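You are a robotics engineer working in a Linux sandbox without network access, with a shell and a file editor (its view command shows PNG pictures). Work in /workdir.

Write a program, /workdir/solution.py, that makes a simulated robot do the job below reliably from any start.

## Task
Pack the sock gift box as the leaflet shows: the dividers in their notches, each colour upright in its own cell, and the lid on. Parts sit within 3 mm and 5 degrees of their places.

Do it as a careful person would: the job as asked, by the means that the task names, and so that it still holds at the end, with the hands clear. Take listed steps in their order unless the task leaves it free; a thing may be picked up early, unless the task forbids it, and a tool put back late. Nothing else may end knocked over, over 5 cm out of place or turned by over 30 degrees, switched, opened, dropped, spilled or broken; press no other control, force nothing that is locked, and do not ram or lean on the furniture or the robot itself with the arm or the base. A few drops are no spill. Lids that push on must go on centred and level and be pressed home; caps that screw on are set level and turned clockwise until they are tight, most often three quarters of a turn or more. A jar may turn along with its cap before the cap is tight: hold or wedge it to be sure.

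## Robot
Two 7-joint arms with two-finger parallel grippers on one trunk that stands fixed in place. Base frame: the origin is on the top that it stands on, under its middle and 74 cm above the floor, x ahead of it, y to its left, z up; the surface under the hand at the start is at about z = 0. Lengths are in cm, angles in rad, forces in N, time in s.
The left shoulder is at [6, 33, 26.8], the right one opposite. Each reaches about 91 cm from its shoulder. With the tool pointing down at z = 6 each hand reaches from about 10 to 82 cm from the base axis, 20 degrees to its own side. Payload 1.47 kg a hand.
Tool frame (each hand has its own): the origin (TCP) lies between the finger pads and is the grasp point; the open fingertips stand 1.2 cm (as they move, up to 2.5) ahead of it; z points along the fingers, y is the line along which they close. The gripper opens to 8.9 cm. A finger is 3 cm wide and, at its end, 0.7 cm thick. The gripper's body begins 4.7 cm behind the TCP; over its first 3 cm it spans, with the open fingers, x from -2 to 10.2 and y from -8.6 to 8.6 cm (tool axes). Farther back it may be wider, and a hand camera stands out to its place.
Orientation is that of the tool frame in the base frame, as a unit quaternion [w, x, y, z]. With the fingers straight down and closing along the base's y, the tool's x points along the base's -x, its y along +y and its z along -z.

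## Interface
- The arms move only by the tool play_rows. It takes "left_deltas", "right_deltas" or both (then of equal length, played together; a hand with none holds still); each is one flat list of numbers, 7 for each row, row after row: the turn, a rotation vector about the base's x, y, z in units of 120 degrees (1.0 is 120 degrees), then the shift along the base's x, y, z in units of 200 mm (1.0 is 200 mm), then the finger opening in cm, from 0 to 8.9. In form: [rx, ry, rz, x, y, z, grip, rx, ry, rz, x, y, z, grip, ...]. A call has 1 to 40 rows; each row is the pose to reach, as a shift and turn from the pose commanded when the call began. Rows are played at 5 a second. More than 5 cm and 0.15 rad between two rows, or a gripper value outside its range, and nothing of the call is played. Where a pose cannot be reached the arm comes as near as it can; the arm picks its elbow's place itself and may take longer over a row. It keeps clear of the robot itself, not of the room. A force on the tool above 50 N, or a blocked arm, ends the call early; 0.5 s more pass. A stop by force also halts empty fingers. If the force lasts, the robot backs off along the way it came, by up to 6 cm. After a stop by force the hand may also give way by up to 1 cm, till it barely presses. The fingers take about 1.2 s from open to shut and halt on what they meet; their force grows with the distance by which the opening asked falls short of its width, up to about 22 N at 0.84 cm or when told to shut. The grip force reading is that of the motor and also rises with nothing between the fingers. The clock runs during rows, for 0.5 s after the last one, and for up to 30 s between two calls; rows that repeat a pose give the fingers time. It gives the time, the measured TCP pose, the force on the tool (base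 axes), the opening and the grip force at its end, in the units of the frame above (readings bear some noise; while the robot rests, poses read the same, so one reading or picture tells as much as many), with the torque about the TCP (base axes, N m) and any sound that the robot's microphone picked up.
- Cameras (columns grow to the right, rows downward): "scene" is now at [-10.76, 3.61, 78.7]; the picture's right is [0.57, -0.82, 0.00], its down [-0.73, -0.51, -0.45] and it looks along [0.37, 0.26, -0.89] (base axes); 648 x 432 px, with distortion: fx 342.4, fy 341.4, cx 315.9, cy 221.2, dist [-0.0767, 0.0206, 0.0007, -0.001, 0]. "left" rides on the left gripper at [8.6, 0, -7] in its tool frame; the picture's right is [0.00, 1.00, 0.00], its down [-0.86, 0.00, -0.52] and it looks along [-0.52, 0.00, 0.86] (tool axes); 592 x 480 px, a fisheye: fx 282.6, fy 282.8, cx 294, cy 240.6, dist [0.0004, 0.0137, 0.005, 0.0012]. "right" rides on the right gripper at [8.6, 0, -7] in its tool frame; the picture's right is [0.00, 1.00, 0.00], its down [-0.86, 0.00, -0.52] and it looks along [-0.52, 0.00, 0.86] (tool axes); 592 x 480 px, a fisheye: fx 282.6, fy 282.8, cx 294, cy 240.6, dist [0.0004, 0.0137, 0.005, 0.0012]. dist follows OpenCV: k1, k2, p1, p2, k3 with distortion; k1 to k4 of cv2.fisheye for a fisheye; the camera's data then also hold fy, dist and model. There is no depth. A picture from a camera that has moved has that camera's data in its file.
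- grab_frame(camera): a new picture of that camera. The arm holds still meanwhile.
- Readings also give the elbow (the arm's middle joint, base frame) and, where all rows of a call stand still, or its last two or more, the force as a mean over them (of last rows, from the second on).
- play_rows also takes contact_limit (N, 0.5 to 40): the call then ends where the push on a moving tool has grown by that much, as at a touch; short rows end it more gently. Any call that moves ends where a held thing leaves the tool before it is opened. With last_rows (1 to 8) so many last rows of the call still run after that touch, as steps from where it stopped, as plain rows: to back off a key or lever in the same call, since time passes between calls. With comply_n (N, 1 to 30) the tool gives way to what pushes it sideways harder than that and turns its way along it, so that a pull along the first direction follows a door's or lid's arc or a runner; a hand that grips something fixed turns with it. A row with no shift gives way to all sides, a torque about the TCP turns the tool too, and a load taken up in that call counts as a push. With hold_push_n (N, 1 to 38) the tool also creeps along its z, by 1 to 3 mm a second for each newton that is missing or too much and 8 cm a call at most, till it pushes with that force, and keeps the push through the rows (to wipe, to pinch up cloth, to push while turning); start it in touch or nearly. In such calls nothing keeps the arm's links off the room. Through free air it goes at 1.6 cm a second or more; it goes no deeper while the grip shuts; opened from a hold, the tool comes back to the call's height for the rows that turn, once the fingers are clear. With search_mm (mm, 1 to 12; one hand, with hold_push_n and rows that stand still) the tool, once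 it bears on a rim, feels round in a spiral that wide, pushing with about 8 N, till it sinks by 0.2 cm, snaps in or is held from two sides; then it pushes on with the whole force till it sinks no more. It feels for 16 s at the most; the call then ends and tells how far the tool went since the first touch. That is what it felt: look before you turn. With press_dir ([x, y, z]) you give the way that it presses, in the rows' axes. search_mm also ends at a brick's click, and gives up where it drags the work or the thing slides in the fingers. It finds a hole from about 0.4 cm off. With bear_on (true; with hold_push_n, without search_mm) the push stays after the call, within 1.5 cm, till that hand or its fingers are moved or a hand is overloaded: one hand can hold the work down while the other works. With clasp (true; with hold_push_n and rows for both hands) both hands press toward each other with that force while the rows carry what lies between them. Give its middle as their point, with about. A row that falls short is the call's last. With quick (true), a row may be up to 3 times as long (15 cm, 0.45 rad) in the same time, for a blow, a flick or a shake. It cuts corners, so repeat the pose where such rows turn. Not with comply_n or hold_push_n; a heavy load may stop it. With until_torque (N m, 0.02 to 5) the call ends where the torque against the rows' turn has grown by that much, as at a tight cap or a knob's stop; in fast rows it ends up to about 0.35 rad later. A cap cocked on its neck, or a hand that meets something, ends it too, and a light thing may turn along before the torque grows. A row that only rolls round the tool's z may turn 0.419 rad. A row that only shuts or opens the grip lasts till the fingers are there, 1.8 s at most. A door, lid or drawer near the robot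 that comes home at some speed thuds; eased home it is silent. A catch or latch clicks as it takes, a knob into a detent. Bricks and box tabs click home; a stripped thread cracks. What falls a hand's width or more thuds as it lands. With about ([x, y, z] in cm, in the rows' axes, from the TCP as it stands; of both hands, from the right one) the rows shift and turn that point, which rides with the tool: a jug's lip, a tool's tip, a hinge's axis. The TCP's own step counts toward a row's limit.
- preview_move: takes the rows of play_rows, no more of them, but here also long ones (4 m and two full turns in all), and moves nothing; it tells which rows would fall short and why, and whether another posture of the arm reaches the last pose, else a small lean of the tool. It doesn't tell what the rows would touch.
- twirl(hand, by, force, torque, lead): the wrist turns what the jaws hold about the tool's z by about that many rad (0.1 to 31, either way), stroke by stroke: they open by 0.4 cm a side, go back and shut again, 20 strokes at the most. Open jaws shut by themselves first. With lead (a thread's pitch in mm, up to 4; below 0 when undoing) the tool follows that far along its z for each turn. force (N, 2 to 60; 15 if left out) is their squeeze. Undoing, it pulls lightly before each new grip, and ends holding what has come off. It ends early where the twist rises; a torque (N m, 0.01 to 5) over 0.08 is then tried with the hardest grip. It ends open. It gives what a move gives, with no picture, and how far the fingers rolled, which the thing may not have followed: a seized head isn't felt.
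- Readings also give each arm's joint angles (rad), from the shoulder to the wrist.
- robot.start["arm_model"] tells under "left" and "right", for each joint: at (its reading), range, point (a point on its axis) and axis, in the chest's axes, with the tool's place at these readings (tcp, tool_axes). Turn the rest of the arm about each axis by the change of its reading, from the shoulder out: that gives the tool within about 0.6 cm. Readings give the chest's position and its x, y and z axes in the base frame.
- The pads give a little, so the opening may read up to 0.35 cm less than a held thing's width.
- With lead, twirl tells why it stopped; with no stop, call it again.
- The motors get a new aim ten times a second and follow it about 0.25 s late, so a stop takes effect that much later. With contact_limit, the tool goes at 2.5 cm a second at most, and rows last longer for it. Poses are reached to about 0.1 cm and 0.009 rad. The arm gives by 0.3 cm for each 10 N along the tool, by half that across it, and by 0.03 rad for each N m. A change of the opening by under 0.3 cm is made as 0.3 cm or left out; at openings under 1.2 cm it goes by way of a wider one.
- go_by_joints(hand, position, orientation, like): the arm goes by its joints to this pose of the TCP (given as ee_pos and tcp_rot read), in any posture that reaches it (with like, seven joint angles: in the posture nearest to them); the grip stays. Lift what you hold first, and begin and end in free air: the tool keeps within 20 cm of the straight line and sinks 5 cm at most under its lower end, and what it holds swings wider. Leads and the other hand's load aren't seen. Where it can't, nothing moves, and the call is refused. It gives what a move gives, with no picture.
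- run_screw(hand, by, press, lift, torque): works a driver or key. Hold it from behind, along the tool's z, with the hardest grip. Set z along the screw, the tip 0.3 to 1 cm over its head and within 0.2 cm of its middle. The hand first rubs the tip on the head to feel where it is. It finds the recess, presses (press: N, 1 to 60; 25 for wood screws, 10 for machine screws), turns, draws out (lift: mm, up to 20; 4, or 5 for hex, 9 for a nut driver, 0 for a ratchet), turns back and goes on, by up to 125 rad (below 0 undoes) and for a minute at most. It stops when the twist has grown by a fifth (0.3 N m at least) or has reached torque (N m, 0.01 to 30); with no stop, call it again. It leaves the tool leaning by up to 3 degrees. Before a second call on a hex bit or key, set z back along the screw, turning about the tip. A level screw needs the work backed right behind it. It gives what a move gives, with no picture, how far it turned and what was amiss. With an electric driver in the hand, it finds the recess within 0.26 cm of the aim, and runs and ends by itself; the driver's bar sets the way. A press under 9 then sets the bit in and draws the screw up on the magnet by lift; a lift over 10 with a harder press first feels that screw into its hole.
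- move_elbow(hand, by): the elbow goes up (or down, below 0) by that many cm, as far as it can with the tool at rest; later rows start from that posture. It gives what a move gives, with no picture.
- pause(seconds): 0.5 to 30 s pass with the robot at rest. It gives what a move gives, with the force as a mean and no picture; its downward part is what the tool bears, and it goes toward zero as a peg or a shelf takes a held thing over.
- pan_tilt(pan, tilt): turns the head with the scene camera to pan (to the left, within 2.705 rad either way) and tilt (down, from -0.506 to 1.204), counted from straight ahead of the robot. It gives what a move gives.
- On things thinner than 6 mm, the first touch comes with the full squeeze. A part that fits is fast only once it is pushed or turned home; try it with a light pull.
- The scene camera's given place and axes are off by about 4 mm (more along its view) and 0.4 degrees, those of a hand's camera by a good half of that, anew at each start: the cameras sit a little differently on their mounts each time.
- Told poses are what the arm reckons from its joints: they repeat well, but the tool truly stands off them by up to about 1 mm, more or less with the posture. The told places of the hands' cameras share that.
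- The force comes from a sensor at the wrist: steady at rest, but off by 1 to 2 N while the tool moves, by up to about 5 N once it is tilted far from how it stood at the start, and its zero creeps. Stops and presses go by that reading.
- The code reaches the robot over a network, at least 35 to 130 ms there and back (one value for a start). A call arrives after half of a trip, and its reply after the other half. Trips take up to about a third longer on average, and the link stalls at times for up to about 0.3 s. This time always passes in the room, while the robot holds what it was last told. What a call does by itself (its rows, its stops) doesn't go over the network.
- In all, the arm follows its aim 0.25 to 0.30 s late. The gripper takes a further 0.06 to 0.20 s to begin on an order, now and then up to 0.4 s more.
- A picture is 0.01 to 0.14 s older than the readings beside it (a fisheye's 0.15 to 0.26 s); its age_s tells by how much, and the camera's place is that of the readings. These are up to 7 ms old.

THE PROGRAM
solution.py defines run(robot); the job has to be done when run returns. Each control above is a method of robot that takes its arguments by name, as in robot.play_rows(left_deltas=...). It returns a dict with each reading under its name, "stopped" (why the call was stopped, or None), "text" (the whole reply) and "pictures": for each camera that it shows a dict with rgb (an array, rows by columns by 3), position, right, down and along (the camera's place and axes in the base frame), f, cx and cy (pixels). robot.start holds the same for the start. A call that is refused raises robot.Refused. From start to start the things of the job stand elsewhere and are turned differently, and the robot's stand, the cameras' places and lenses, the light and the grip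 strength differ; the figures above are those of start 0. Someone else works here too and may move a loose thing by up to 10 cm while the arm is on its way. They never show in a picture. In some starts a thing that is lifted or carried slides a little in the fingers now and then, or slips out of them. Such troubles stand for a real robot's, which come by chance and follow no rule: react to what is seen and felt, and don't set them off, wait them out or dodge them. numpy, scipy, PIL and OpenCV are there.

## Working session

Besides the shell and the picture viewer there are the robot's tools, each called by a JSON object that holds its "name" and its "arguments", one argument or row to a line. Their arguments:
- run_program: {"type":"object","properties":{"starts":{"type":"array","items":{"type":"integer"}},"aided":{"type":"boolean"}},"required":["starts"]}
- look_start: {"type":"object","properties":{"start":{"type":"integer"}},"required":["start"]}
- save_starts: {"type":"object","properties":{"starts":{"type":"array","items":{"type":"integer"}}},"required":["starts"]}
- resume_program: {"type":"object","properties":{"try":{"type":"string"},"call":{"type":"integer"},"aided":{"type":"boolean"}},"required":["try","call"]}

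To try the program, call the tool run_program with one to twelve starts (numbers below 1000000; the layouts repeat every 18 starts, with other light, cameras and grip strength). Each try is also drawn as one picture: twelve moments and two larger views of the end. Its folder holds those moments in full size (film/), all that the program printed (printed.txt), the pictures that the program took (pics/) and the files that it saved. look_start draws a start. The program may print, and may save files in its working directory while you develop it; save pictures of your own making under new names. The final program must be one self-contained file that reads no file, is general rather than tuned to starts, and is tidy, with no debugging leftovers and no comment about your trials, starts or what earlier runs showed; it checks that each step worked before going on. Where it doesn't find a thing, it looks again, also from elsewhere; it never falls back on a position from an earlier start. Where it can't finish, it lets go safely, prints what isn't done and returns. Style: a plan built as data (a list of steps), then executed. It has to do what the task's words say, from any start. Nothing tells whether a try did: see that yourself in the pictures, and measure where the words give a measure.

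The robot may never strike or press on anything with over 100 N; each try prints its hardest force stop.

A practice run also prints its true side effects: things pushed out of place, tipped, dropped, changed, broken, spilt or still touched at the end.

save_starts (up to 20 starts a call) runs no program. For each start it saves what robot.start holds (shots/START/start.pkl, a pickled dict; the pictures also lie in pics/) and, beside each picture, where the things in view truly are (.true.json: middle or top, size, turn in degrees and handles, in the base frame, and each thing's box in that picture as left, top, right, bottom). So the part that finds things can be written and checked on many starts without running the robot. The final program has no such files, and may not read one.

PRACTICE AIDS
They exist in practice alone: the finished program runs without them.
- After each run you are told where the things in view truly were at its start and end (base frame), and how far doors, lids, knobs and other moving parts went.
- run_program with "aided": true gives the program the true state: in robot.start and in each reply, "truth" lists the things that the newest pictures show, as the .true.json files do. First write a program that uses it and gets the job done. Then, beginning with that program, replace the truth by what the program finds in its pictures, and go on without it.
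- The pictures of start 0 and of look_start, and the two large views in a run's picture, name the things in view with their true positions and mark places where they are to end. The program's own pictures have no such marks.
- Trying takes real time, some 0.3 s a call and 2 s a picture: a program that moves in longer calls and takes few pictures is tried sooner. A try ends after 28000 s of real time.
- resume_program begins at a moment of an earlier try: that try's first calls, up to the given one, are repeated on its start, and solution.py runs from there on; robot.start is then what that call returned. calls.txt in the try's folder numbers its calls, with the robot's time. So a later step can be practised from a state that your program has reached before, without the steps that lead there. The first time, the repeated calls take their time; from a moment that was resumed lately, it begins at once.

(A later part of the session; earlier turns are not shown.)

```bash
cd /workdir && ls -la . src dev runs && cat src/a_core.py src/b_fit.py
```

```text
.:
total 56
drwxr-xr-x  9 agent agent  4096 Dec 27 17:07 .
drwxr-xr-x 22 root  root   4096 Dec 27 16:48 ..
drwxr-xr-x  2 agent agent  4096 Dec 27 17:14 dev
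drwxr-xr-x  2 agent agent  4096 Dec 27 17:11 out
drwxr-xr-x  2 agent agent  4096 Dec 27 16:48 pics
drwxr-xr-x  5 agent agent  4096 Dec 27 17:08 runs
drwxr-xr-x 40 agent agent  4096 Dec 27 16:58 shots
-rw-r--r--  1 agent agent 17149 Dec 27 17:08 solution.py
drwxr-xr-x  2 agent agent  4096 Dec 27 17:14 src
drwxr-xr-x  3 agent agent  4096 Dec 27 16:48 start0

dev:
total 40
drwxr-xr-x 2 agent agent 4096 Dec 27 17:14 .
drwxr-xr-x 9 agent agent 4096 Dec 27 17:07 ..
-rw-r--r-- 1 agent agent 6247 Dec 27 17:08 exp1.py
-rw-r--r-- 1 agent agent 2438 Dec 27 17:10 geo.py
-rw-r--r-- 1 agent agent 1199 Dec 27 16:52 kin.py
-rw-r--r-- 1 agent agent 2088 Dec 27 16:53 lib0.py
-rw-r--r-- 1 agent agent 2150 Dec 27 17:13 m.py
-rw-r--r-- 1 agent agent  818 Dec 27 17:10 mont.py
-rw-r--r-- 1 agent agent 1679 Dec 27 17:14 t_find.py

runs:
total 20
drwxr-xr-x 5 agent agent 4096 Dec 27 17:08 .
drwxr-xr-x 9 agent agent 4096 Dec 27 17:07 ..
drwxr-xr-x 3 agent agent 4096 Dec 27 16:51 002_start3
drwxr-xr-x 4 agent agent 4096 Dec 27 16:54 003_start0
drwxr-xr-x 4 agent agent 4096 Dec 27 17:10 005_start0

src:
total 40
drwxr-xr-x 2 agent agent  4096 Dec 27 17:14 .
drwxr-xr-x 9 agent agent  4096 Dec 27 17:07 ..
-rw-r--r-- 1 agent agent  5402 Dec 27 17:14 a_core.py
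-rw-r--r-- 1 agent agent  5533 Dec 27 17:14 b_fit.py
-rw-r--r-- 1 agent agent 10137 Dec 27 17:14 c_parts.py
-rw-r--r-- 1 agent agent  1061 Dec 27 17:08 z_dev.py
import itertools

import cv2
import numpy as np
from scipy.spatial.transform import Rotation

# ---------------------------------------------------------------- geometry

X, Y, Z = np.eye(3)


def unit(v):
    return v / np.maximum(np.linalg.norm(v, axis=-1, keepdims=True), 1e-9)


def wrap(angle, period=2 * np.pi):
    return (angle + period / 2) % period - period / 2


def pose(shift=(0, 0, 0), turn=(0, 0, 0)):
    """A 4 x 4 pose from a shift and a rotation vector."""
    T = np.eye(4)
    T[:3, :3] = cv2.Rodrigues(np.array(turn, float))[0]
    T[:3, 3] = shift
    return T


def flat(x, y, z=0.0, yaw=0.0):
    return pose((x, y, z), (0, 0, yaw))


def inverse(T):
    return np.linalg.inv(T)


def place(T, points):
    return np.asarray(points, float) @ T[:3, :3].T + T[:3, 3]


def turn_of(T):
    return Rotation.from_matrix(T[:3, :3]).as_rotvec()


def yaw_of(T):
    return np.arctan2(T[1, 0], T[0, 0])


def raised(T, by):
    return pose((0, 0, by)) @ T


def apart(A, B):
    """Distance (cm) and angle (rad) between two poses."""
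    return np.linalg.norm(A[:3, 3] - B[:3, 3]), np.linalg.norm(turn_of(A @ inverse(B)))


def tool_down(x, y, z, heading=0.0, lean=0.0):
    """Fingers down; the hand camera looks along the heading, and the fingers lean that way."""
    return flat(x, y, z, heading) @ pose(turn=(0, np.pi - lean, 0))


def level_grid(height, centre, half, step):
    """Points of a level plane; rows run along x, columns along y."""
    xs, ys = (c + step * np.arange(-round(h / step), round(h / step) + 1) for c, h in zip(centre, half))
    return np.stack(np.meshgrid(xs, ys, [height], indexing="ij"), -1)[:, :, 0]


def heading_of(tool):
    return np.arctan2(-tool[0, 1], tool[1, 1])


# ------------------------------------------------------------------ pictures


class Eye:
    """What is learnt about one camera: how it sits on its mount and how it shows the table."""

    def __init__(self):
        self.mount = np.zeros(6)
        self.table = None


class View:
    """One picture. Its colours are taken relative to the table's, which cancels light and colour cast."""

    def __init__(self, picture, eye):
        self.lens, self.eye = picture, eye
        self.told = np.eye(4)
        axes = np.array([picture["right"], picture["down"], picture["along"]], float).T
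        self.told[:3, :3] = Rotation.from_matrix(axes).as_matrix()
        self.told[:3, 3] = picture["position"]
        raw = cv2.GaussianBlur(picture["rgb"].astype(np.float32), (0, 0), 0.6) + 1
        self.rgb = raw / self._table_colour(raw)
        self.tone = self._tone(self.rgb)

    @staticmethod
    def _tone(rgb):
        """Log ratios red : green and green : blue, and log brightness."""
        r, g, b = np.moveaxis(np.log(rgb), -1, 0)
        return np.stack([r - g, g - b, (r + g + b) / 3], -1)

    def _table_colour(self, raw):
        eye = self.eye
        seen = self.from_above(raw, 0, (28, 20), (26, 46), 0.5).reshape(-1, 3)
        seen = seen[seen.min(1) > 8]
        hue = self._tone(seen)[:, :2]
        if eye.table is None:
            bins = np.arange(0.0, 0.7, 0.02)
            count = cv2.GaussianBlur(np.histogram2d(*hue.T, bins=[bins + 0.1, bins])[0], (0, 0), 1)
            i, j = np.unravel_index(count.argmax(), count.shape)
            eye.table = np.median(seen[np.abs(hue - [bins[i] + 0.11, bins[j] + 0.01]).max(1) < 0.05], 0)
        bare = seen[np.abs(hue - self._tone(eye.table)[:2]).max(1) < 0.06]
        gain = np.median(bare.sum(1)) / eye.table.sum() if len(bare) > 200 else 1.0
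        return (eye.table * gain).astype(np.float32)

    def camera(self, mount=None):
        mount = self.eye.mount if mount is None else mount
        return self.told @ pose(mount[:3], mount[3:])

    def project(self, points, camera=None):
        camera = self.camera() if camera is None else camera
        x, y, z = np.moveaxis((points - camera[:3, 3]) @ camera[:3, :3], -1, 0)
        lens = self.lens
        k = lens["dist"]
        if lens["model"] == "fisheye":
            r = np.maximum(np.hypot(x, y), 1e-9)
            t = np.minimum(np.arctan2(r, z), 1.5)
            s = t * (1 + t ** 2 * (k[0] + t ** 2 * (k[1] + t ** 2 * (k[2] + t ** 2 * k[3])))) / r
            u, v = x * s, y * s
        else:
            a, b = x / np.maximum(z, 1e-3), y / np.maximum(z, 1e-3)
            r2 = np.minimum(a * a + b * b, 3.0)
            s = 1 + r2 * (k[0] + r2 * (k[1] + r2 * k[4]))
            u = a * s + 2 * k[2] * a * b + k[3] * (r2 + 2 * a * a)
            v = b * s + k[2] * (r2 + 2 * b * b) + 2 * k[3] * a * b
        return np.stack([lens["f"] * u + lens["cx"], lens["fy"] * v + lens["cy"]], -1)

    @staticmethod
    def sample(image, pixels):
        grid = np.clip(pixels, -9, 2000).astype(np.float32)
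        grid = grid.reshape(-1, pixels.shape[-2], 2)
        out = cv2.remap(image, grid, None, cv2.INTER_LINEAR)
        return out.reshape(pixels.shape[:-1] + image.shape[2:])

    def from_above(self, image, height, centre, half, step):
        """The image laid onto the level plane at that height."""
        return self.sample(image, self.project(level_grid(height, centre, half, step)))

    def like(self, colour):
        """How well each pixel matches a colour, from 0 to 1."""
        mean, spread = TONES[colour]
        return np.exp(-0.5 * (((self.tone - np.float32(mean)) / np.float32(spread)) ** 2).sum(-1) ** 2 / 2)


# -------------------------------------------------- fitting outlines to pictures
# An outline is an array (n, 3, 3): points on edges, each with a neighbour along
# its edge and a neighbour just outside the face that the edge bounds.


def edge(a, b, outward, step=0.35):
    a, b = np.array(a, float), np.array(b, float)
    n = max(2, int(np.linalg.norm(b - a) / step))
    points = a + (np.arange(n)[:, None] + 0.5) / n * (b - a)
    return np.stack([points, points + 0.05 * unit(b - a), points + 0.05 * np.array(outward, float)], 1)


def strip(a, b, width, step=0.35):
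    """Both long edges of a level strip."""
    a, b = np.array(a, float), np.array(b, float)
    side = np.cross(Z, unit(b - a))
    return np.concatenate([edge(a + s * width / 2 * side, b + s * width / 2 * side, s * side, step) for s in (1, -1)])


class Evidence:
    """An outline in one picture. `model(x)` gives the outline in the base frame and the camera's pose
    for the unknowns x. A grey `field` falls across the edges, by `contrast` at least; with `colour`, the
    field tells where the thing's colour is, and any change of colour on its border counts."""

    def __init__(self, view, field, model, contrast=0.12, colour=False):
        self.view, self.field, self.model, self.contrast, self.colour = view, field, model, contrast, colour

    def seek(self, x, reach):
        """Looks for each edge within `reach` pixels of where x puts it."""
        at, along, out = np.moveaxis(self.view.project(*self.model(x)), 1, 0)
        along = unit(along - at)
        normal = along[:, ::-1] * [1, -1]
        self.normal = normal * np.where(((out - at) * normal).sum(1) < 0, -1, 1)[:, None]
        steps = np.arange(-reach - 1.5, reach + 1.6, 0.5)

        def profile(image, shift=0.0):
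            line = at[:, None] + (steps[:, None] + shift) * self.normal[:, None]
            return sum(self.view.sample(image, line + s * along[:, None]) for s in (-1, 0, 1)) / 3

        values = profile(self.view.rgb if self.colour else self.field)
        fall = values[:, :-4] - values[:, 4:]
        weight = 1.0
        if self.colour:
            fall = np.linalg.norm(fall, axis=-1)
            inner = np.maximum(profile(self.field, -2), profile(self.field, -3.5))
            weight = (inner * (1 - 0.8 * profile(self.field, 2.5)))[:, 3:-3]
        steps = steps[2:-2]
        peak = (fall[:, 1:-1] >= fall[:, :-2]) & (fall[:, 1:-1] > fall[:, 2:])
        strength = peak * weight * np.minimum(fall[:, 1:-1], 4 * self.contrast)
        best = (strength / (1 + (steps[1:-1] / reach) ** 2)).argmax(1) + 1
        before, top, after = (fall[np.arange(len(at)), best + d] for d in (-1, 0, 1))
        offset = steps[best] + 0.25 * np.clip((after - before) / np.maximum(2 * top - before - after, 1e-6), -1, 1)
        height, width = self.field.shape
        self.inside = (at > 4).all(1) & (at < [width - 5, height - 5]).all(1)
        self.found = self.inside & (strength[np.arange(len(at)), best - 1] > self.contrast * (0.5 if self.colour else 1))
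        self.marks = at + offset[:, None] * self.normal

    def misses(self, x):
        outline, camera = self.model(x)
        return ((self.view.project(outline[:, 0], camera) - self.marks) * self.normal).sum(1)

    def hits(self, x):
        return self.found & (np.abs(self.misses(x)) < 1.0)


def fit(evidence, spread, reaches=(7, 4, 2, 2), start=None):
    """The unknowns that lay all outlines onto their edges; `spread` is how far from zero each may well be."""
    spread = np.array(spread, float)
    x = np.zeros(len(spread)) if start is None else np.array(start, float)
    for reach in reaches:
        for e in evidence:
            e.seek(x, reach)
        found = np.concatenate([e.found for e in evidence])
        misses = lambda x: np.concatenate([e.misses(x) for e in evidence])[found]
        r = misses(x)
        slope = np.stack([(misses(x + d) - r) / 1e-4 for d in 1e-4 * np.eye(len(x))], 1)
        step = np.zeros(len(x))
        for scale in reach * np.array([0.6, 0.4, 0.3, 0.25, 0.25]):
            weighted = slope.T / (1 + ((r + slope @ step) / scale) ** 2) ** 2
            step = -np.linalg.solve(weighted @ slope + np.diag(spread ** -2), weighted @ r + x / spread ** 2)
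        x = x + step
    return x


def search(layers, pattern, size, step, yaws):
    """Best match of a pattern in images laid out by View.from_above: (score, dx, dy, yaw).

    `pattern(u, v)` gives, for each image, its weights at points of its own frame within `size` of its middle."""
    axis = step * np.arange(-round(size / step), round(size / step) + 1)
    gx, gy = np.meshgrid(axis, axis, indexing="ij")
    best = (-np.inf, 0, 0, 0)
    for yaw in yaws:
        c, s = np.cos(yaw), np.sin(yaw)
        score = sum(cv2.filter2D(np.float32(layer), -1, np.float32(kernel), borderType=cv2.BORDER_CONSTANT)
                    for layer, kernel in zip(layers, pattern(c * gx + s * gy, c * gy - s * gx)))
        i, j = np.unravel_index(score.argmax(), score.shape)
        if score[i, j] > best[0]:
            best = (float(score[i, j]), (i - score.shape[0] // 2) * step, (j - score.shape[1] // 2) * step, yaw)
    return best


def share(mask):
    """Weights that take the mean over a mask."""
    return mask / max(mask.sum(), 1e-6)


def off_rectangle(u, v, half_u, half_v):
    """Distance outside a rectangle, negative inside."""
    du, dv = np.abs(u) - half_u, np.abs(v) - half_v
    return np.hypot(np.maximum(du, 0), np.maximum(dv, 0)) + np.minimum(np.maximum(du, dv), 0)
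```

```bash
cd /workdir && cat src/c_parts.py src/z_dev.py
```

```text
# --------------------------------------------------------------- the parts (cm)
# Each part's frame lies in the middle of its underside, x along its length. The box's y points away from the robot.

PITCH, FLOOR, SHOULDER, RIM = 5.8, 0.4, 3.0, 4.4    # cell spacing; heights of the floor, the red wall and the liner
BOX_HALF = (12.25, 6.45)
DIVIDER_HEIGHT, RACK_FLOOR = 3.8, 1.2
ROLL_RADIUS, ROLL_HEIGHT = 2.4, 6.2
LID_TOP, BOW_WIDTH = 4.4, 4.0
WORK_AREA = ((28, 20), (26, 56))                    # middle and half size of the table in front of the robot

# Colours relative to the table: middle and spread of View.tone.
TONES = {
    "red": ((0.85, -0.23, -0.45), (0.28, 0.16, 0.9)),
    "orange": ((0.43, 0.5, -0.1), (0.16, 0.22, 0.8)),
    "yellow": ((-0.06, 0.8, 0.0), (0.11, 0.3, 0.8)),
    "green": ((-0.72, 0.22, -0.3), (0.3, 0.25, 1.0)),
    "white": ((-0.21, -0.18, 0.5), (0.1, 0.11, 0.7)),
    "blue": ((-0.52, -0.72, -0.3), (0.25, 0.3, 1.0)),
    "pink": ((0.24, -0.39, 0.25), (0.18, 0.16, 0.8)),
    "purple": ((0.12, -0.84, -0.35), (0.22, 0.28, 1.0)),
    "liner": ((0.03, 0.4, 0.45), (0.14, 0.2, 0.45)),
    "floor": ((0.92, -0.13, -0.15), (0.25, 0.18, 0.8)),
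    "ribbon": ((0.02, 0.6, 0.4), (0.11, 0.24, 0.5)),
    "card": ((-0.16, -0.1, 0.6), (0.1, 0.13, 0.6)),
}

RIM_LINES = [([c - 2.3, s * 5.85, RIM], [c + 2.3, s * 5.85, RIM]) for s in (1, -1) for c in (-8.7, -2.9, 2.9, 8.7)] + \
            [([s * 11.65, c - 2.3, RIM], [s * 11.65, c + 2.3, RIM]) for s in (1, -1) for c in (-2.9, 2.9)]
RIM_OUTLINE = np.concatenate([strip(a, b, 0.4) for a, b in RIM_LINES])
RIBBON_OUTLINE = np.concatenate([part for s in (1, -1) for part in (
    strip([s * 3.2, 0, LID_TOP], [s * 11.8, 0, LID_TOP], 1.2), strip([0, s * 2.8, LID_TOP], [0, s * 6.1, LID_TOP], 1.2, 0.2))])


def level_change(T, x):
    return T @ flat(x[0], x[1], 0, x[2])


def nearest_turn(T, yaw):
    """T, or T turned half round: whichever is nearer to that yaw."""
    return T if abs(wrap(yaw_of(T) - yaw)) < np.pi / 2 else T @ flat(0, 0, 0, np.pi)


def outside(points, shapes):
    """Distance of points from the nearest of some (pose, half length, half width, rounding) footprints."""
    distance = np.full(points.shape[:-1], np.inf)
    for T, half_u, half_v, rounding in shapes:
        local = place(inverse(T), points)
        distance = np.minimum(distance, off_rectangle(local[..., 0], local[..., 1], half_u, half_v) - rounding)
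    return distance


def thin_lines(view, field, height, area, step):
    """Where the field stands out in lines up to about 6 mm wide, seen from above."""
    fine = view.from_above(field, height, *area, step / 3)
    lines = cv2.morphologyEx(fine, cv2.MORPH_TOPHAT, cv2.getStructuringElement(cv2.MORPH_ELLIPSE, (9, 9)))
    lines = cv2.dilate(np.clip(lines / 0.45, 0, 1), np.ones((3, 3)))
    shape = level_grid(height, *area, step).shape
    return cv2.resize(lines, (shape[1], shape[0]), interpolation=cv2.INTER_AREA)


def rim_evidence(view, model):
    return Evidence(view, view.rgb[..., 1], model)


def fit_box(view, guess):
    """The box's pose from its liner's rim, or None."""
    rim = rim_evidence(view, lambda x: (place(level_change(raised(guess, x[3]), x), RIM_OUTLINE), view.camera()))
    x = fit([rim], [1, 1, 0.1, 0.03])
    hits = rim.hits(x)
    ends = np.abs(RIM_OUTLINE[:, 0, 0]) > 11.2
    if hits.sum() < max(50, 0.35 * rim.inside.sum()) or min(hits[ends].sum(), hits[~ends].sum()) < 10:
        return None
    return level_change(guess, x)


def find_box(view, area=WORK_AREA):
    def pattern(u, v):
        d = off_rectangle(u, v, 11.65, 5.85)
        return share(np.abs(d) < 0.4) - share(np.abs(d - 1.6) < 0.4), 0.3 * (share(d < -1) - share(np.abs(d - 2.5) < 0.5))

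    gold = view.like("liner") * view.rgb[..., 1]
    layers = thin_lines(view, gold, RIM, area, 0.4), view.from_above(view.like("floor"), RIM, *area, 0.4)
    score, dx, dy, yaw = search(layers, pattern, 16.5, 0.4, np.radians(np.arange(-180, 0, 2.5)))
    return fit_box(view, flat(area[0][0] + dx, area[0][1] + dy, 0, yaw)) if score > 0.25 else None


def ribbon_evidence(view, model):
    return Evidence(view, view.rgb[..., 1] - view.rgb[..., 2], model, 0.1)


def fit_lid(view, guess):
    """The pose of the lid, lying level, from its ribbon, or None."""
    ribbon = ribbon_evidence(view, lambda x: (place(level_change(raised(guess, x[3]), x), RIBBON_OUTLINE), view.camera()))
    x = fit([ribbon], [1, 1, 0.1, 0.03])
    hits = ribbon.hits(x)
    across = np.abs(RIBBON_OUTLINE[:, 0, 0]) < 1
    if hits.sum() < max(40, 0.5 * ribbon.inside.sum()) or min(hits[across].sum(), hits[~across].sum()) < 10:
        return None
    return level_change(guess, x)


def find_lid(view, area=WORK_AREA, height=0.0):
    def pattern(u, v):
        d = np.minimum(off_rectangle(u, v, 12, 0), off_rectangle(u, v, 0, 6.2))
        away = np.hypot(u, v) > 3.5
        return [0.8 * share(d < 0.55) + 0.2 * share(np.hypot(u, v) < 1.8) - share(away & (np.abs(d - 1.5) < 0.4))]

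    gold = view.from_above(view.like("ribbon"), height + LID_TOP, *area, 0.4)
    score, dx, dy, yaw = search([gold], pattern, 14.5, 0.4, np.radians(np.arange(-180, 0, 3)))
    return fit_lid(view, flat(area[0][0] + dx, area[0][1] + dy, height, yaw)) if score > 0.3 else None


def top_edge_outline(length):
    """The top edge of a divider, without the long one's notches, and its two ends."""
    h, half = DIVIDER_HEIGHT, length / 2
    spans = [(c - 2.4, c + 2.4) for c in np.arange(-half + 3.0, half - 2, PITCH)]
    return np.concatenate([strip([a, 0, h], [b, 0, h], 0.3, 0.25) for a, b in spans] +
                          [edge([s * half, -0.08, h], [s * half, 0.08, h], s * X, 0.019) for s in (1, -1)])


def fit_divider(view, guess, length):
    """The pose of a standing divider from its bright top edge, or None."""
    outline = top_edge_outline(length)
    top = Evidence(view, view.rgb[..., 1], lambda x: (place(level_change(guess, x), outline), view.camera()), 0.15)
    x = fit([top], [0.5, 0.5, 0.05])
    hits = top.hits(x)
    if hits[:-16].sum() < max(25, 0.55 * top.inside[:-16].sum()) or hits[-16:].sum() < 4:
        return None
    return level_change(guess, x)


def find_divider(view, length, taken, area=WORK_AREA):
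    """A divider of that length that stands in the rack, clear of the footprints `taken`."""
    def pattern(u, v):
        on, beside = np.exp(-(v / 0.3) ** 2), np.abs(np.abs(v) - 1.2) < 0.25
        along, beyond = np.abs(u) < length / 2, np.abs(np.abs(u) - length / 2 - 1.7) < 1.3
        return [share(on * along) - 0.7 * share(beside & along) - 0.9 * share(on * beyond)]

    height = RACK_FLOOR + DIVIDER_HEIGHT
    lines = thin_lines(view, view.like("card") * view.rgb[..., 1], height, area, 0.33)
    lines *= outside(level_grid(height, *area, 0.33), taken) > 0
    yaws = np.radians(np.arange(-180, 0, 50 / length))
    score, dx, dy, yaw = search([lines], pattern, length / 2 + 3.2, 0.33, yaws)
    guess = flat(area[0][0] + dx, area[0][1] + dy, RACK_FLOOR, yaw)
    return fit_divider(view, guess, length) if score > 0.35 else None


def roll_outline(T, eye, keep=None):
    """The silhouette of a roll seen from `eye`: both rounded ends, then the two sides. Also which points show."""
    radius, rounding = ROLL_RADIUS - 0.04, 0.7
    eye = place(inverse(T), eye)
    toward = np.arctan2(eye[1], eye[0])
    angles = toward + np.linspace(0, 2 * np.pi, 56, endpoint=False)
    radial = np.stack([np.cos(angles), np.sin(angles), 0 * angles], 1)
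    pieces, shown = [], []
    for height, up in (ROLL_HEIGHT - rounding, 1), (rounding, -1):
        core = (radius - rounding) * radial + height * Z
        sight = eye - core
        normal = unit(radial * np.abs(sight[:, 2:]) - Z * ((sight * radial).sum(1) * np.sign(sight[:, 2]))[:, None])
        points = core + rounding * normal
        pieces.append(np.stack([points, points + 0.05 * np.cross(Z, radial), points + 0.05 * normal], 1))
        shown.append(up * normal[:, 2] > -0.03)
    spread = np.arccos(min(1, radius / np.hypot(eye[0], eye[1])))
    for angle in toward + spread, toward - spread:
        out = np.array([np.cos(angle), np.sin(angle), 0])
        pieces.append(edge(radius * out + rounding * Z, radius * out + (ROLL_HEIGHT - rounding) * Z, out, 0.39))
        shown.append(np.full(len(pieces[-1]), spread > 0.4))
    outline, shown = np.concatenate(pieces), np.concatenate(shown)
    return (place(T, outline), shown) if keep is None else place(T, outline[keep])


def fit_roll(view, guess, colour, above=3.6):
    """The pose of an upright roll from the part of its silhouette over that height, or None."""
    eye = view.camera()[:3, 3]
    outline, shown = roll_outline(guess, eye)
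    keep = shown & (outline[:, 0, 2] > above)
    moved = lambda x: pose((x[0], x[1], 0)) @ guess
    shape = Evidence(view, view.like(colour), lambda x: (roll_outline(moved(x), eye, keep), view.camera()), 0.15, True)
    pixel = np.linalg.norm(eye - place(guess, ROLL_HEIGHT * Z)) / view.lens["f"]
    x = fit([shape], [1, 1], (1.0 / pixel, 0.6 / pixel, max(2, 0.3 / pixel), max(2, 0.2 / pixel)))
    good = shape.found & (np.abs(shape.misses(x)) < max(1.0, 0.15 / pixel))
    top = view.sample(shape.field, view.project(level_grid(guess[2, 3] + ROLL_HEIGHT, moved(x)[:2, 3], (1.2, 1.2), 0.3)))
    return moved(x) if good.mean() > 0.55 and top.mean() > 0.5 else None


def find_roll(view, colour, taken, area=WORK_AREA):
    """The roll of that colour, upright on the table and clear of the footprints `taken`."""
    def pattern(u, v):
        r = np.hypot(u, v)
        return [share(r < 2.1) - share(np.abs(r - 3.3) < 0.5)]

    grid = level_grid(ROLL_HEIGHT, *area, 0.25)
    seen = view.sample(view.like(colour), view.project(grid))
    free = outside(grid, taken) > 0
    for _ in range(3):
        score, dx, dy, _ = search([seen * free], pattern, 4, 0.25, [0])
        guess = flat(area[0][0] + dx, area[0][1] + dy)
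        found = fit_roll(view, guess, colour) if score > 0.3 else None
        if found is not None or score <= 0.3:
            return found
        free &= outside(grid, [(guess, 0, 0, 3)]) > 0
    return None


# ---- development only
import pickle as _pickle, time as _time
class _Logged:
    def __init__(s, robot):
        s._r, s.start, s.Refused, s._log = robot, robot.start, robot.Refused, []
        s.truth = {}
        s._note('start', {}, robot.start)
    def _note(s, name, kw, rep):
        s._log.append((name, kw, {k: ({c: {a: b for a, b in p.items() if a != 'rgb'} for c, p in v.items()} if k == 'pictures' else v) for k, v in rep.items()}))
        if rep.get('truth'): s.truth = rep['truth']
    def __getattr__(s, name):
        def call(**kw):
            try:
                rep = getattr(s._r, name)(**kw)
            except s.Refused as e:
                s._log.append((name, kw, str(e))); raise
            s._note(name, kw, rep)
            return rep
        return call
_run = run
def run(robot):
    np.set_printoptions(precision=2, suppress=True, linewidth=200)
    r = _Logged(robot)
    try:
        _run(r)
    finally:
        _pickle.dump(r._log, open('log.pkl', 'wb'))
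        print('cpu', _time.process_time(), 'calls', len(r._log))
```

```bash
cd /workdir && cat dev/exp1.py dev/geo.py dev/mont.py dev/kin.py
```

```text
class Bot:
    def __init__(s,robot):
        s.r=robot; s.st=dict(robot.start); s.eyes={c:Eye() for c in('left','right','scene')}
        for c in s.eyes:
            if c in robot.start.get('pictures',{}): View(robot.start['pictures'][c],s.eyes[c])
        s.g={h:min(8.9,s.st[h+'_grip_width']) for h in('left','right')}; s.aim={h:s.tool(h) for h in s.g}
    def tool(s,h):
        T=np.eye(4); T[:3,:3]=Rotation.from_quat(s.st[h+'_tcp_rot'],scalar_first=True).as_matrix(); T[:3,3]=s.st[h+'_ee_pos']; return T
    def move(s,h,T=None,g=None,step=3.,hold=2,tag='',**kw):
        A=s.aim[h]; T=A if T is None else T
        if g is not None: s.g[h]=g
        d=T[:3,3]-A[:3,3]; w=turn_of(T@inverse(A))
        n=int(max(1,np.ceil(np.linalg.norm(d)/step),np.ceil(np.linalg.norm(w)/.12)))
        rows=[float(x) for i in list(range(1,n+1))+[n]*hold for x in [*(w*i/n/np.radians(120)),*(d*i/n/20),s.g[h]]]
        rep=s.r.play_rows(**{h+'_deltas':rows},**kw); s.st.update(rep); M=s.tool(h)
        print(tag,h,'t',rep['time'],'to',T[:3,3],'err',M[:3,3]-T[:3,3],np.degrees(turn_of(M@inverse(T))),'F',rep[h+'_contact_force'],'M',rep[h+'_moment'],'w',rep[h+'_grip_width'],rep[h+'_finger_force'],rep['stopped'],[k for k in rep if k not in s.r.start and 'allow' not in k])
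        s.aim[h]=M if rep['stopped'] else T
        return rep
    def joints(s,h,T,like):
        rep=s.r.go_by_joints(hand=h,position=list(map(float,T[:3,3])),orientation=list(map(float,Rotation.from_matrix(T[:3,:3]).as_quat(scalar_first=True))),like=like); s.st.update(rep); s.aim[h]=T
    def look(s,c):
        rep=s.r.grab_frame(camera=c); print('pic',c,len(s.r._log)-1); return View(rep['pictures'][c],s.eyes[c])
def rim():
    o=[]
    for s in(1,-1):
        for c in (-8.7,-2.9,2.9,8.7): o.append(strip([c-2.3,s*5.85,4.4],[c+2.3,s*5.85,4.4],.4))
        for c in (-2.9,2.9): o.append(strip([s*11.65,c-2.3,4.4],[s*11.65,c+2.3,4.4],.4))
    return np.concatenate(o)
RIM=rim(); rad=np.radians
def run(robot):
    b=Bot(robot); tr={t['name']:t for t in robot.start['truth']}
    fr=lambda x: flat(*x['centre'][:2],0,rad(x['yaw']))
    B=fr(tr['sock box']); L='left'; R='right'
    b.move(R,tool_down(35,-5,30))
    b.joints(L,tool_down(33,31,22),[0,0,0,2.4,2.8,-.9,0])
    V=[]
    bx,by=B[:2,3]
    for z,hd in [(14,0),(14,90),(14,0),(14,-90),(22,-90),(10,-90)]:
        b.move(L,tool_down(bx+2,by,z,rad(hd))); V.append(b.look(L))
    ev=[Evidence(v,v.rgb[...,1],lambda x,v=v:(place(B@flat(x[0],x[1],0,x[2]),RIM),v.camera(x[3:9]))) for v in V]
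    x=fit(ev,[1,1,.1,.3,.3,.3,.005,.005,.005]); print(x*10,[(e.hits(x).sum(),round(e.misses(x)[e.hits(x)].std(),2)) for e in ev])
    b.eyes[L].mount=x[3:]; B=B@flat(x[0],x[1],0,x[2])
    A=b.aim[L]
    b.move(L,tag='hold'); b.move(L,pose((.05,0,0))@A); b.move(L,pose((.1,0,0))@A); b.move(L,pose((.1,.05,0))@A); b.move(L,A@pose(turn=(0,0,.004))); b.move(L,A@pose(turn=(0,0,.008)));b.move(L,A@pose(turn=(0,.004,0))); b.move(L,A)
    def divider(D,half,grip,target):
        hd=yaw_of(D); c=place(D,[grip,0,0])
        b.move(L,tool_down(*b.tool(L)[:2,3],16,heading_of(b.tool(L))))
        b.move(L,tool_down(c[0],c[1],11,hd),g=2.2); v=b.look(L)
        top=np.concatenate([strip([-half,0,5],[half,0,5],.3),edge([-half,-.1,5],[-half,.1,5],-X,.04),edge([half,-.1,5],[half,.1,5],X,.04)])
        e=Evidence(v,v.rgb[...,1],lambda x:(place(D@flat(x[0],x[1],0,x[2]),top),v.camera())); x=fit([e],[.05,.3,.02],(5,3,2)); print('div',x,e.hits(x).sum(),len(top))
        D=D@flat(x[0],x[1],0,x[2]); hd=yaw_of(D); c=place(D,[grip,0,0])
        b.move(L,tool_down(c[0],c[1],5.7,hd),step=1,contact_limit=6); b.look(L)
        b.move(L,g=0,hold=3,tag='shut'); b.look(L)
        G=inverse(b.tool(L))@D@pose((0,0,1.2))
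        b.move(L,raised(b.aim[L],1),step=.3); b.move(L,raised(b.aim[L],6),step=1); b.look(L); print([t for t in robot.truth if 'divider' in t['name']])
        T=target@inverse(G)
        b.move(L,raised(T,8)); b.look(L); b.look(R); b.move(L,raised(T,4.6)); b.look(L); b.look(R); print([t for t in robot.truth if 'divider' in t['name']])
        for dz in (3.8,3.2,2.6,2.,1.2,.6,.15,0,-.15,-.3):
            if b.move(L,raised(T,dz),step=.15,contact_limit=8,tag='insert %g'%dz)['stopped']: break
        b.look(L); b.look(R)
        b.move(L,g=2.2,hold=3); b.move(L,raised(b.aim[L],6),step=1); b.look(L); print([t for t in robot.truth if 'divider' in t['name'] or 'box' in t['name']])
    b.move(R,tool_down(bx+10,by-17,17,rad(120),rad(25)))
    divider(fr(tr['long divider']),11.75,0,B@pose((0,0,.4)))
    D=fr(tr['long divider'])@pose((0,-3.4,0))
    divider(D,5.95,2.9,B@flat(-5.8,0,.4,np.pi/2))
    b.move(R,tool_down(35,-5,30))
    # a roll, by the left hand
    c=tr['white sock roll']['centre']
    b.move(L,raised(b.aim[L],6)); b.move(L,tool_down(c[0],c[1],13,rad(-45)),g=7.5); b.look(L)
    b.move(L,tool_down(c[0],c[1],6.6,rad(-45)),step=1,contact_limit=6); b.look(L)
    for g in (5.4,5.0,4.6,4.2,3.8,0): b.move(L,g=g,hold=2,tag='roll')
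    b.look(L); b.move(L,raised(b.aim[L],8),step=1); b.look(L); print([t for t in robot.truth if 'white' in t['name']])
    b.move(R,tool_down(c[0]+8,c[1]-14,12,rad(110),rad(55))); b.look(R); b.move(R,tool_down(35,-10,30))
    c=place(B,[-8.7,-2.9,0]); hd=yaw_of(B)+rad(45)
    b.move(L,tool_down(c[0],c[1],12.5,hd)); b.look(L)
    b.move(L,tool_down(c[0],c[1],7,hd),step=.5,contact_limit=5); b.look(L)
    b.move(L,g=6.2,hold=3); b.move(L,raised(b.aim[L],7),step=1); b.look(L); print([t for t in robot.truth if 'white' in t['name']])
    # lid
    D=fr(tr['sock box lid']); c=D[:2,3]; hd=yaw_of(D)+rad(90)
    b.move(L,tool_down(c[0],c[1],13,hd),g=7); b.look(L)
    b.move(L,tool_down(c[0],c[1],6.9,hd),step=.6,contact_limit=5); b.look(L)
    b.move(L,g=0,hold=3,tag='bow'); b.look(L)
    G=inverse(b.tool(L))@D
    b.move(L,raised(b.aim[L],8),step=1); b.look(L); print([t for t in robot.truth if 'lid' in t['name']])
    T=B@inverse(G)
    b.move(L,raised(T,8)); b.move(L,raised(T,5.2)); b.look(L)
    for dz in (4.4,4,3.6,3.2,3.,2.8,2.6,2.2,1.8):
        if b.move(L,raised(T,dz),step=.15,contact_limit=12,tag='lid %g'%dz)['stopped']: break
    b.look(L); b.move(L,g=7,hold=3); b.move(L,raised(b.aim[L],8),step=1); b.look(L); print([t for t in robot.truth if 'box' in t['name']])
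import numpy as np, cv2, json, pickle
def proj(cam,P):
    P=np.asarray(P,float); d=P-np.array(cam['position'])
    x=d@np.array(cam['right']); y=d@np.array(cam['down']); z=d@np.array(cam['along'])
    k=cam['dist']
    if cam['model']=='fisheye':
        r=np.hypot(x,y); th=np.arctan2(r,z); t2=th*th
        td=th*(1+t2*(k[0]+t2*(k[1]+t2*(k[2]+t2*k[3]))))
        s=td/np.maximum(r,1e-9); u,v=x*s,y*s
    else:
        a,b=x/z,y/z; r2=a*a+b*b; s=1+r2*(k[0]+r2*(k[1]+r2*k[4]))
        u=a*s+2*k[2]*a*b+k[3]*(r2+2*a*a); v=b*s+k[2]*(r2+2*b*b)+2*k[3]*a*b
    return np.stack([cam['f']*u+cam['cx'],cam['fy']*v+cam['cy']],-1)
def rect(cam,o,eu,ev,w,h,res):
    u,v=np.meshgrid((np.arange(int(w/res))+.5)*res-w/2,(np.arange(int(h/res))+.5)*res-h/2)
    P=np.array(o)+u[...,None]*np.array(eu)+v[...,None]*np.array(ev)
    m=proj(cam,P).astype(np.float32)
    return cv2.remap(cam['rgb'],m[...,0],m[...,1],cv2.INTER_CUBIC)
def load(path):
    from PIL import Image
    c=json.load(open(path[:-4]+'.json')); c['rgb']=np.array(Image.open(path).convert('RGB')); return c
def grid(im,w,h,res,step=1):
    im=im.copy()
    for x in np.arange(-int(w/2),w/2,step):
        u=int(round((x+w/2)/res)); cv2.line(im,(u,0),(u,12),(0,255,255),1); cv2.putText(im,f'{x:g}',(u+2,22),0,.35,(0,255,255))
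        for y in np.arange(-int(h/2),h/2,step):
            v=int(round((y+h/2)/res)); cv2.circle(im,(u,v),1,(0,255,255),-1)
    for y in np.arange(-int(h/2),h/2,step):
        v=int(round((y+h/2)/res)); cv2.line(im,(0,v),(12,v),(0,255,255),1); cv2.putText(im,f'{y:g}',(14,v+4),0,.35,(0,255,255))
    return im
def save(im,p='out/z.png'): cv2.imwrite(p,im[...,::-1])
def truth(s):
    T={}
    for c in ['scene','left','right']:
        for x in json.load(open(f'shots/{s}/pics/000_{c}.true.json'))['things']: T[(x['name'],tuple(x['centre']))]=x
    return list(T.values())
def start(s): return pickle.load(open(f'shots/{s}/start.pkl','rb'))
import glob, os
def rundir(run): return glob.glob(f'runs/{int(run):03d}_*')[0]
def runlog(run):
    d=rundir(run); log=pickle.load(open(d+'/log.pkl','rb'))
    files=sorted([f for f in glob.glob(d+'/pics/*.png') if not os.path.basename(f).startswith('000')],key=lambda f:int(os.path.basename(f).split('_')[0]))
    idx=[i for i,l in enumerate(log) if l[0]=='grab_frame' and isinstance(l[2],dict)]
    if len(idx)!=len(files): print('count differs',len(idx),len(files))
    return log,dict(zip(idx[::-1],files[::-1]))
import sys,os
from PIL import Image, ImageDraw
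import geo
def mont(files,out,cols=3,scale=1,names=None):
    ims=[Image.open(f).convert('RGB') for f in files]
    w=int(max(i.width for i in ims)*scale); h=int(max(i.height for i in ims)*scale)
    W=Image.new('RGB',(w*min(cols,len(ims)),h*((len(ims)+cols-1)//cols)))
    for k,(i,f) in enumerate(zip(ims,names or files)):
        i=i.resize((int(i.width*scale),int(i.height*scale)),Image.LANCZOS); ImageDraw.Draw(i).text((2,2),f.split('/')[-1],fill=(255,255,0)); W.paste(i,(k%cols*w,k//cols*h))
    W.save(out)
if __name__=='__main__':
    if os.path.exists('out/z.png'): os.remove('out/z.png')
    run,cols,scale=sys.argv[1],int(sys.argv[2]),float(sys.argv[3])
    log,F=geo.runlog(run)
    mont([F[int(n)] for n in sys.argv[4:]],'out/z.png',cols,scale,sys.argv[4:])
import numpy as np, pickle
from scipy.spatial.transform import Rotation as Rot
class Arm:
    def __init__(s,m,chest):
        s.at=np.array(m['at']); s.rng=np.array(m['range']); s.pt=np.array(m['point'])+chest; s.ax=np.array(m['axis']); s.ax/=np.linalg.norm(s.ax,axis=1)[:,None]
        s.tcp=np.array(m['tcp'])+chest; s.R=np.array(m['tool_axes']).T
    def fk(s,q):
        R=np.eye(3); t=np.zeros(3); P=[];A=[]
        for i in range(7):
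            p=R@s.pt[i]+t; a=R@s.ax[i]; P.append(p);A.append(a)
            Ri=Rot.from_rotvec(a*(q[i]-s.at[i])).as_matrix()
            R=Ri@R; t=Ri@(t-p)+p
        return R@s.tcp+t, R@s.R, np.array(P), np.array(A)
    def ik(s,p,R,q,n=100):
        q=np.array(q,float)
        for _ in range(n):
            p0,R0,P,A=s.fk(q)
            e=np.r_[p-p0,20*Rot.from_matrix(R@R0.T).as_rotvec()]
            if np.linalg.norm(e)<.01: break
            J=np.vstack([np.cross(A,p0-P).T,20*A.T])
            dq=J.T@np.linalg.solve(J@J.T+np.eye(6)*1.0,e)
            dq*=min(1,.3/np.abs(dq).max())
            q=np.clip(q+dq,s.rng[:,0],s.rng[:,1])
        return q,np.linalg.norm(e)
def down(yaw):
    return Rot.from_euler('z',yaw).as_matrix()@np.diag([-1.,1,-1])
```

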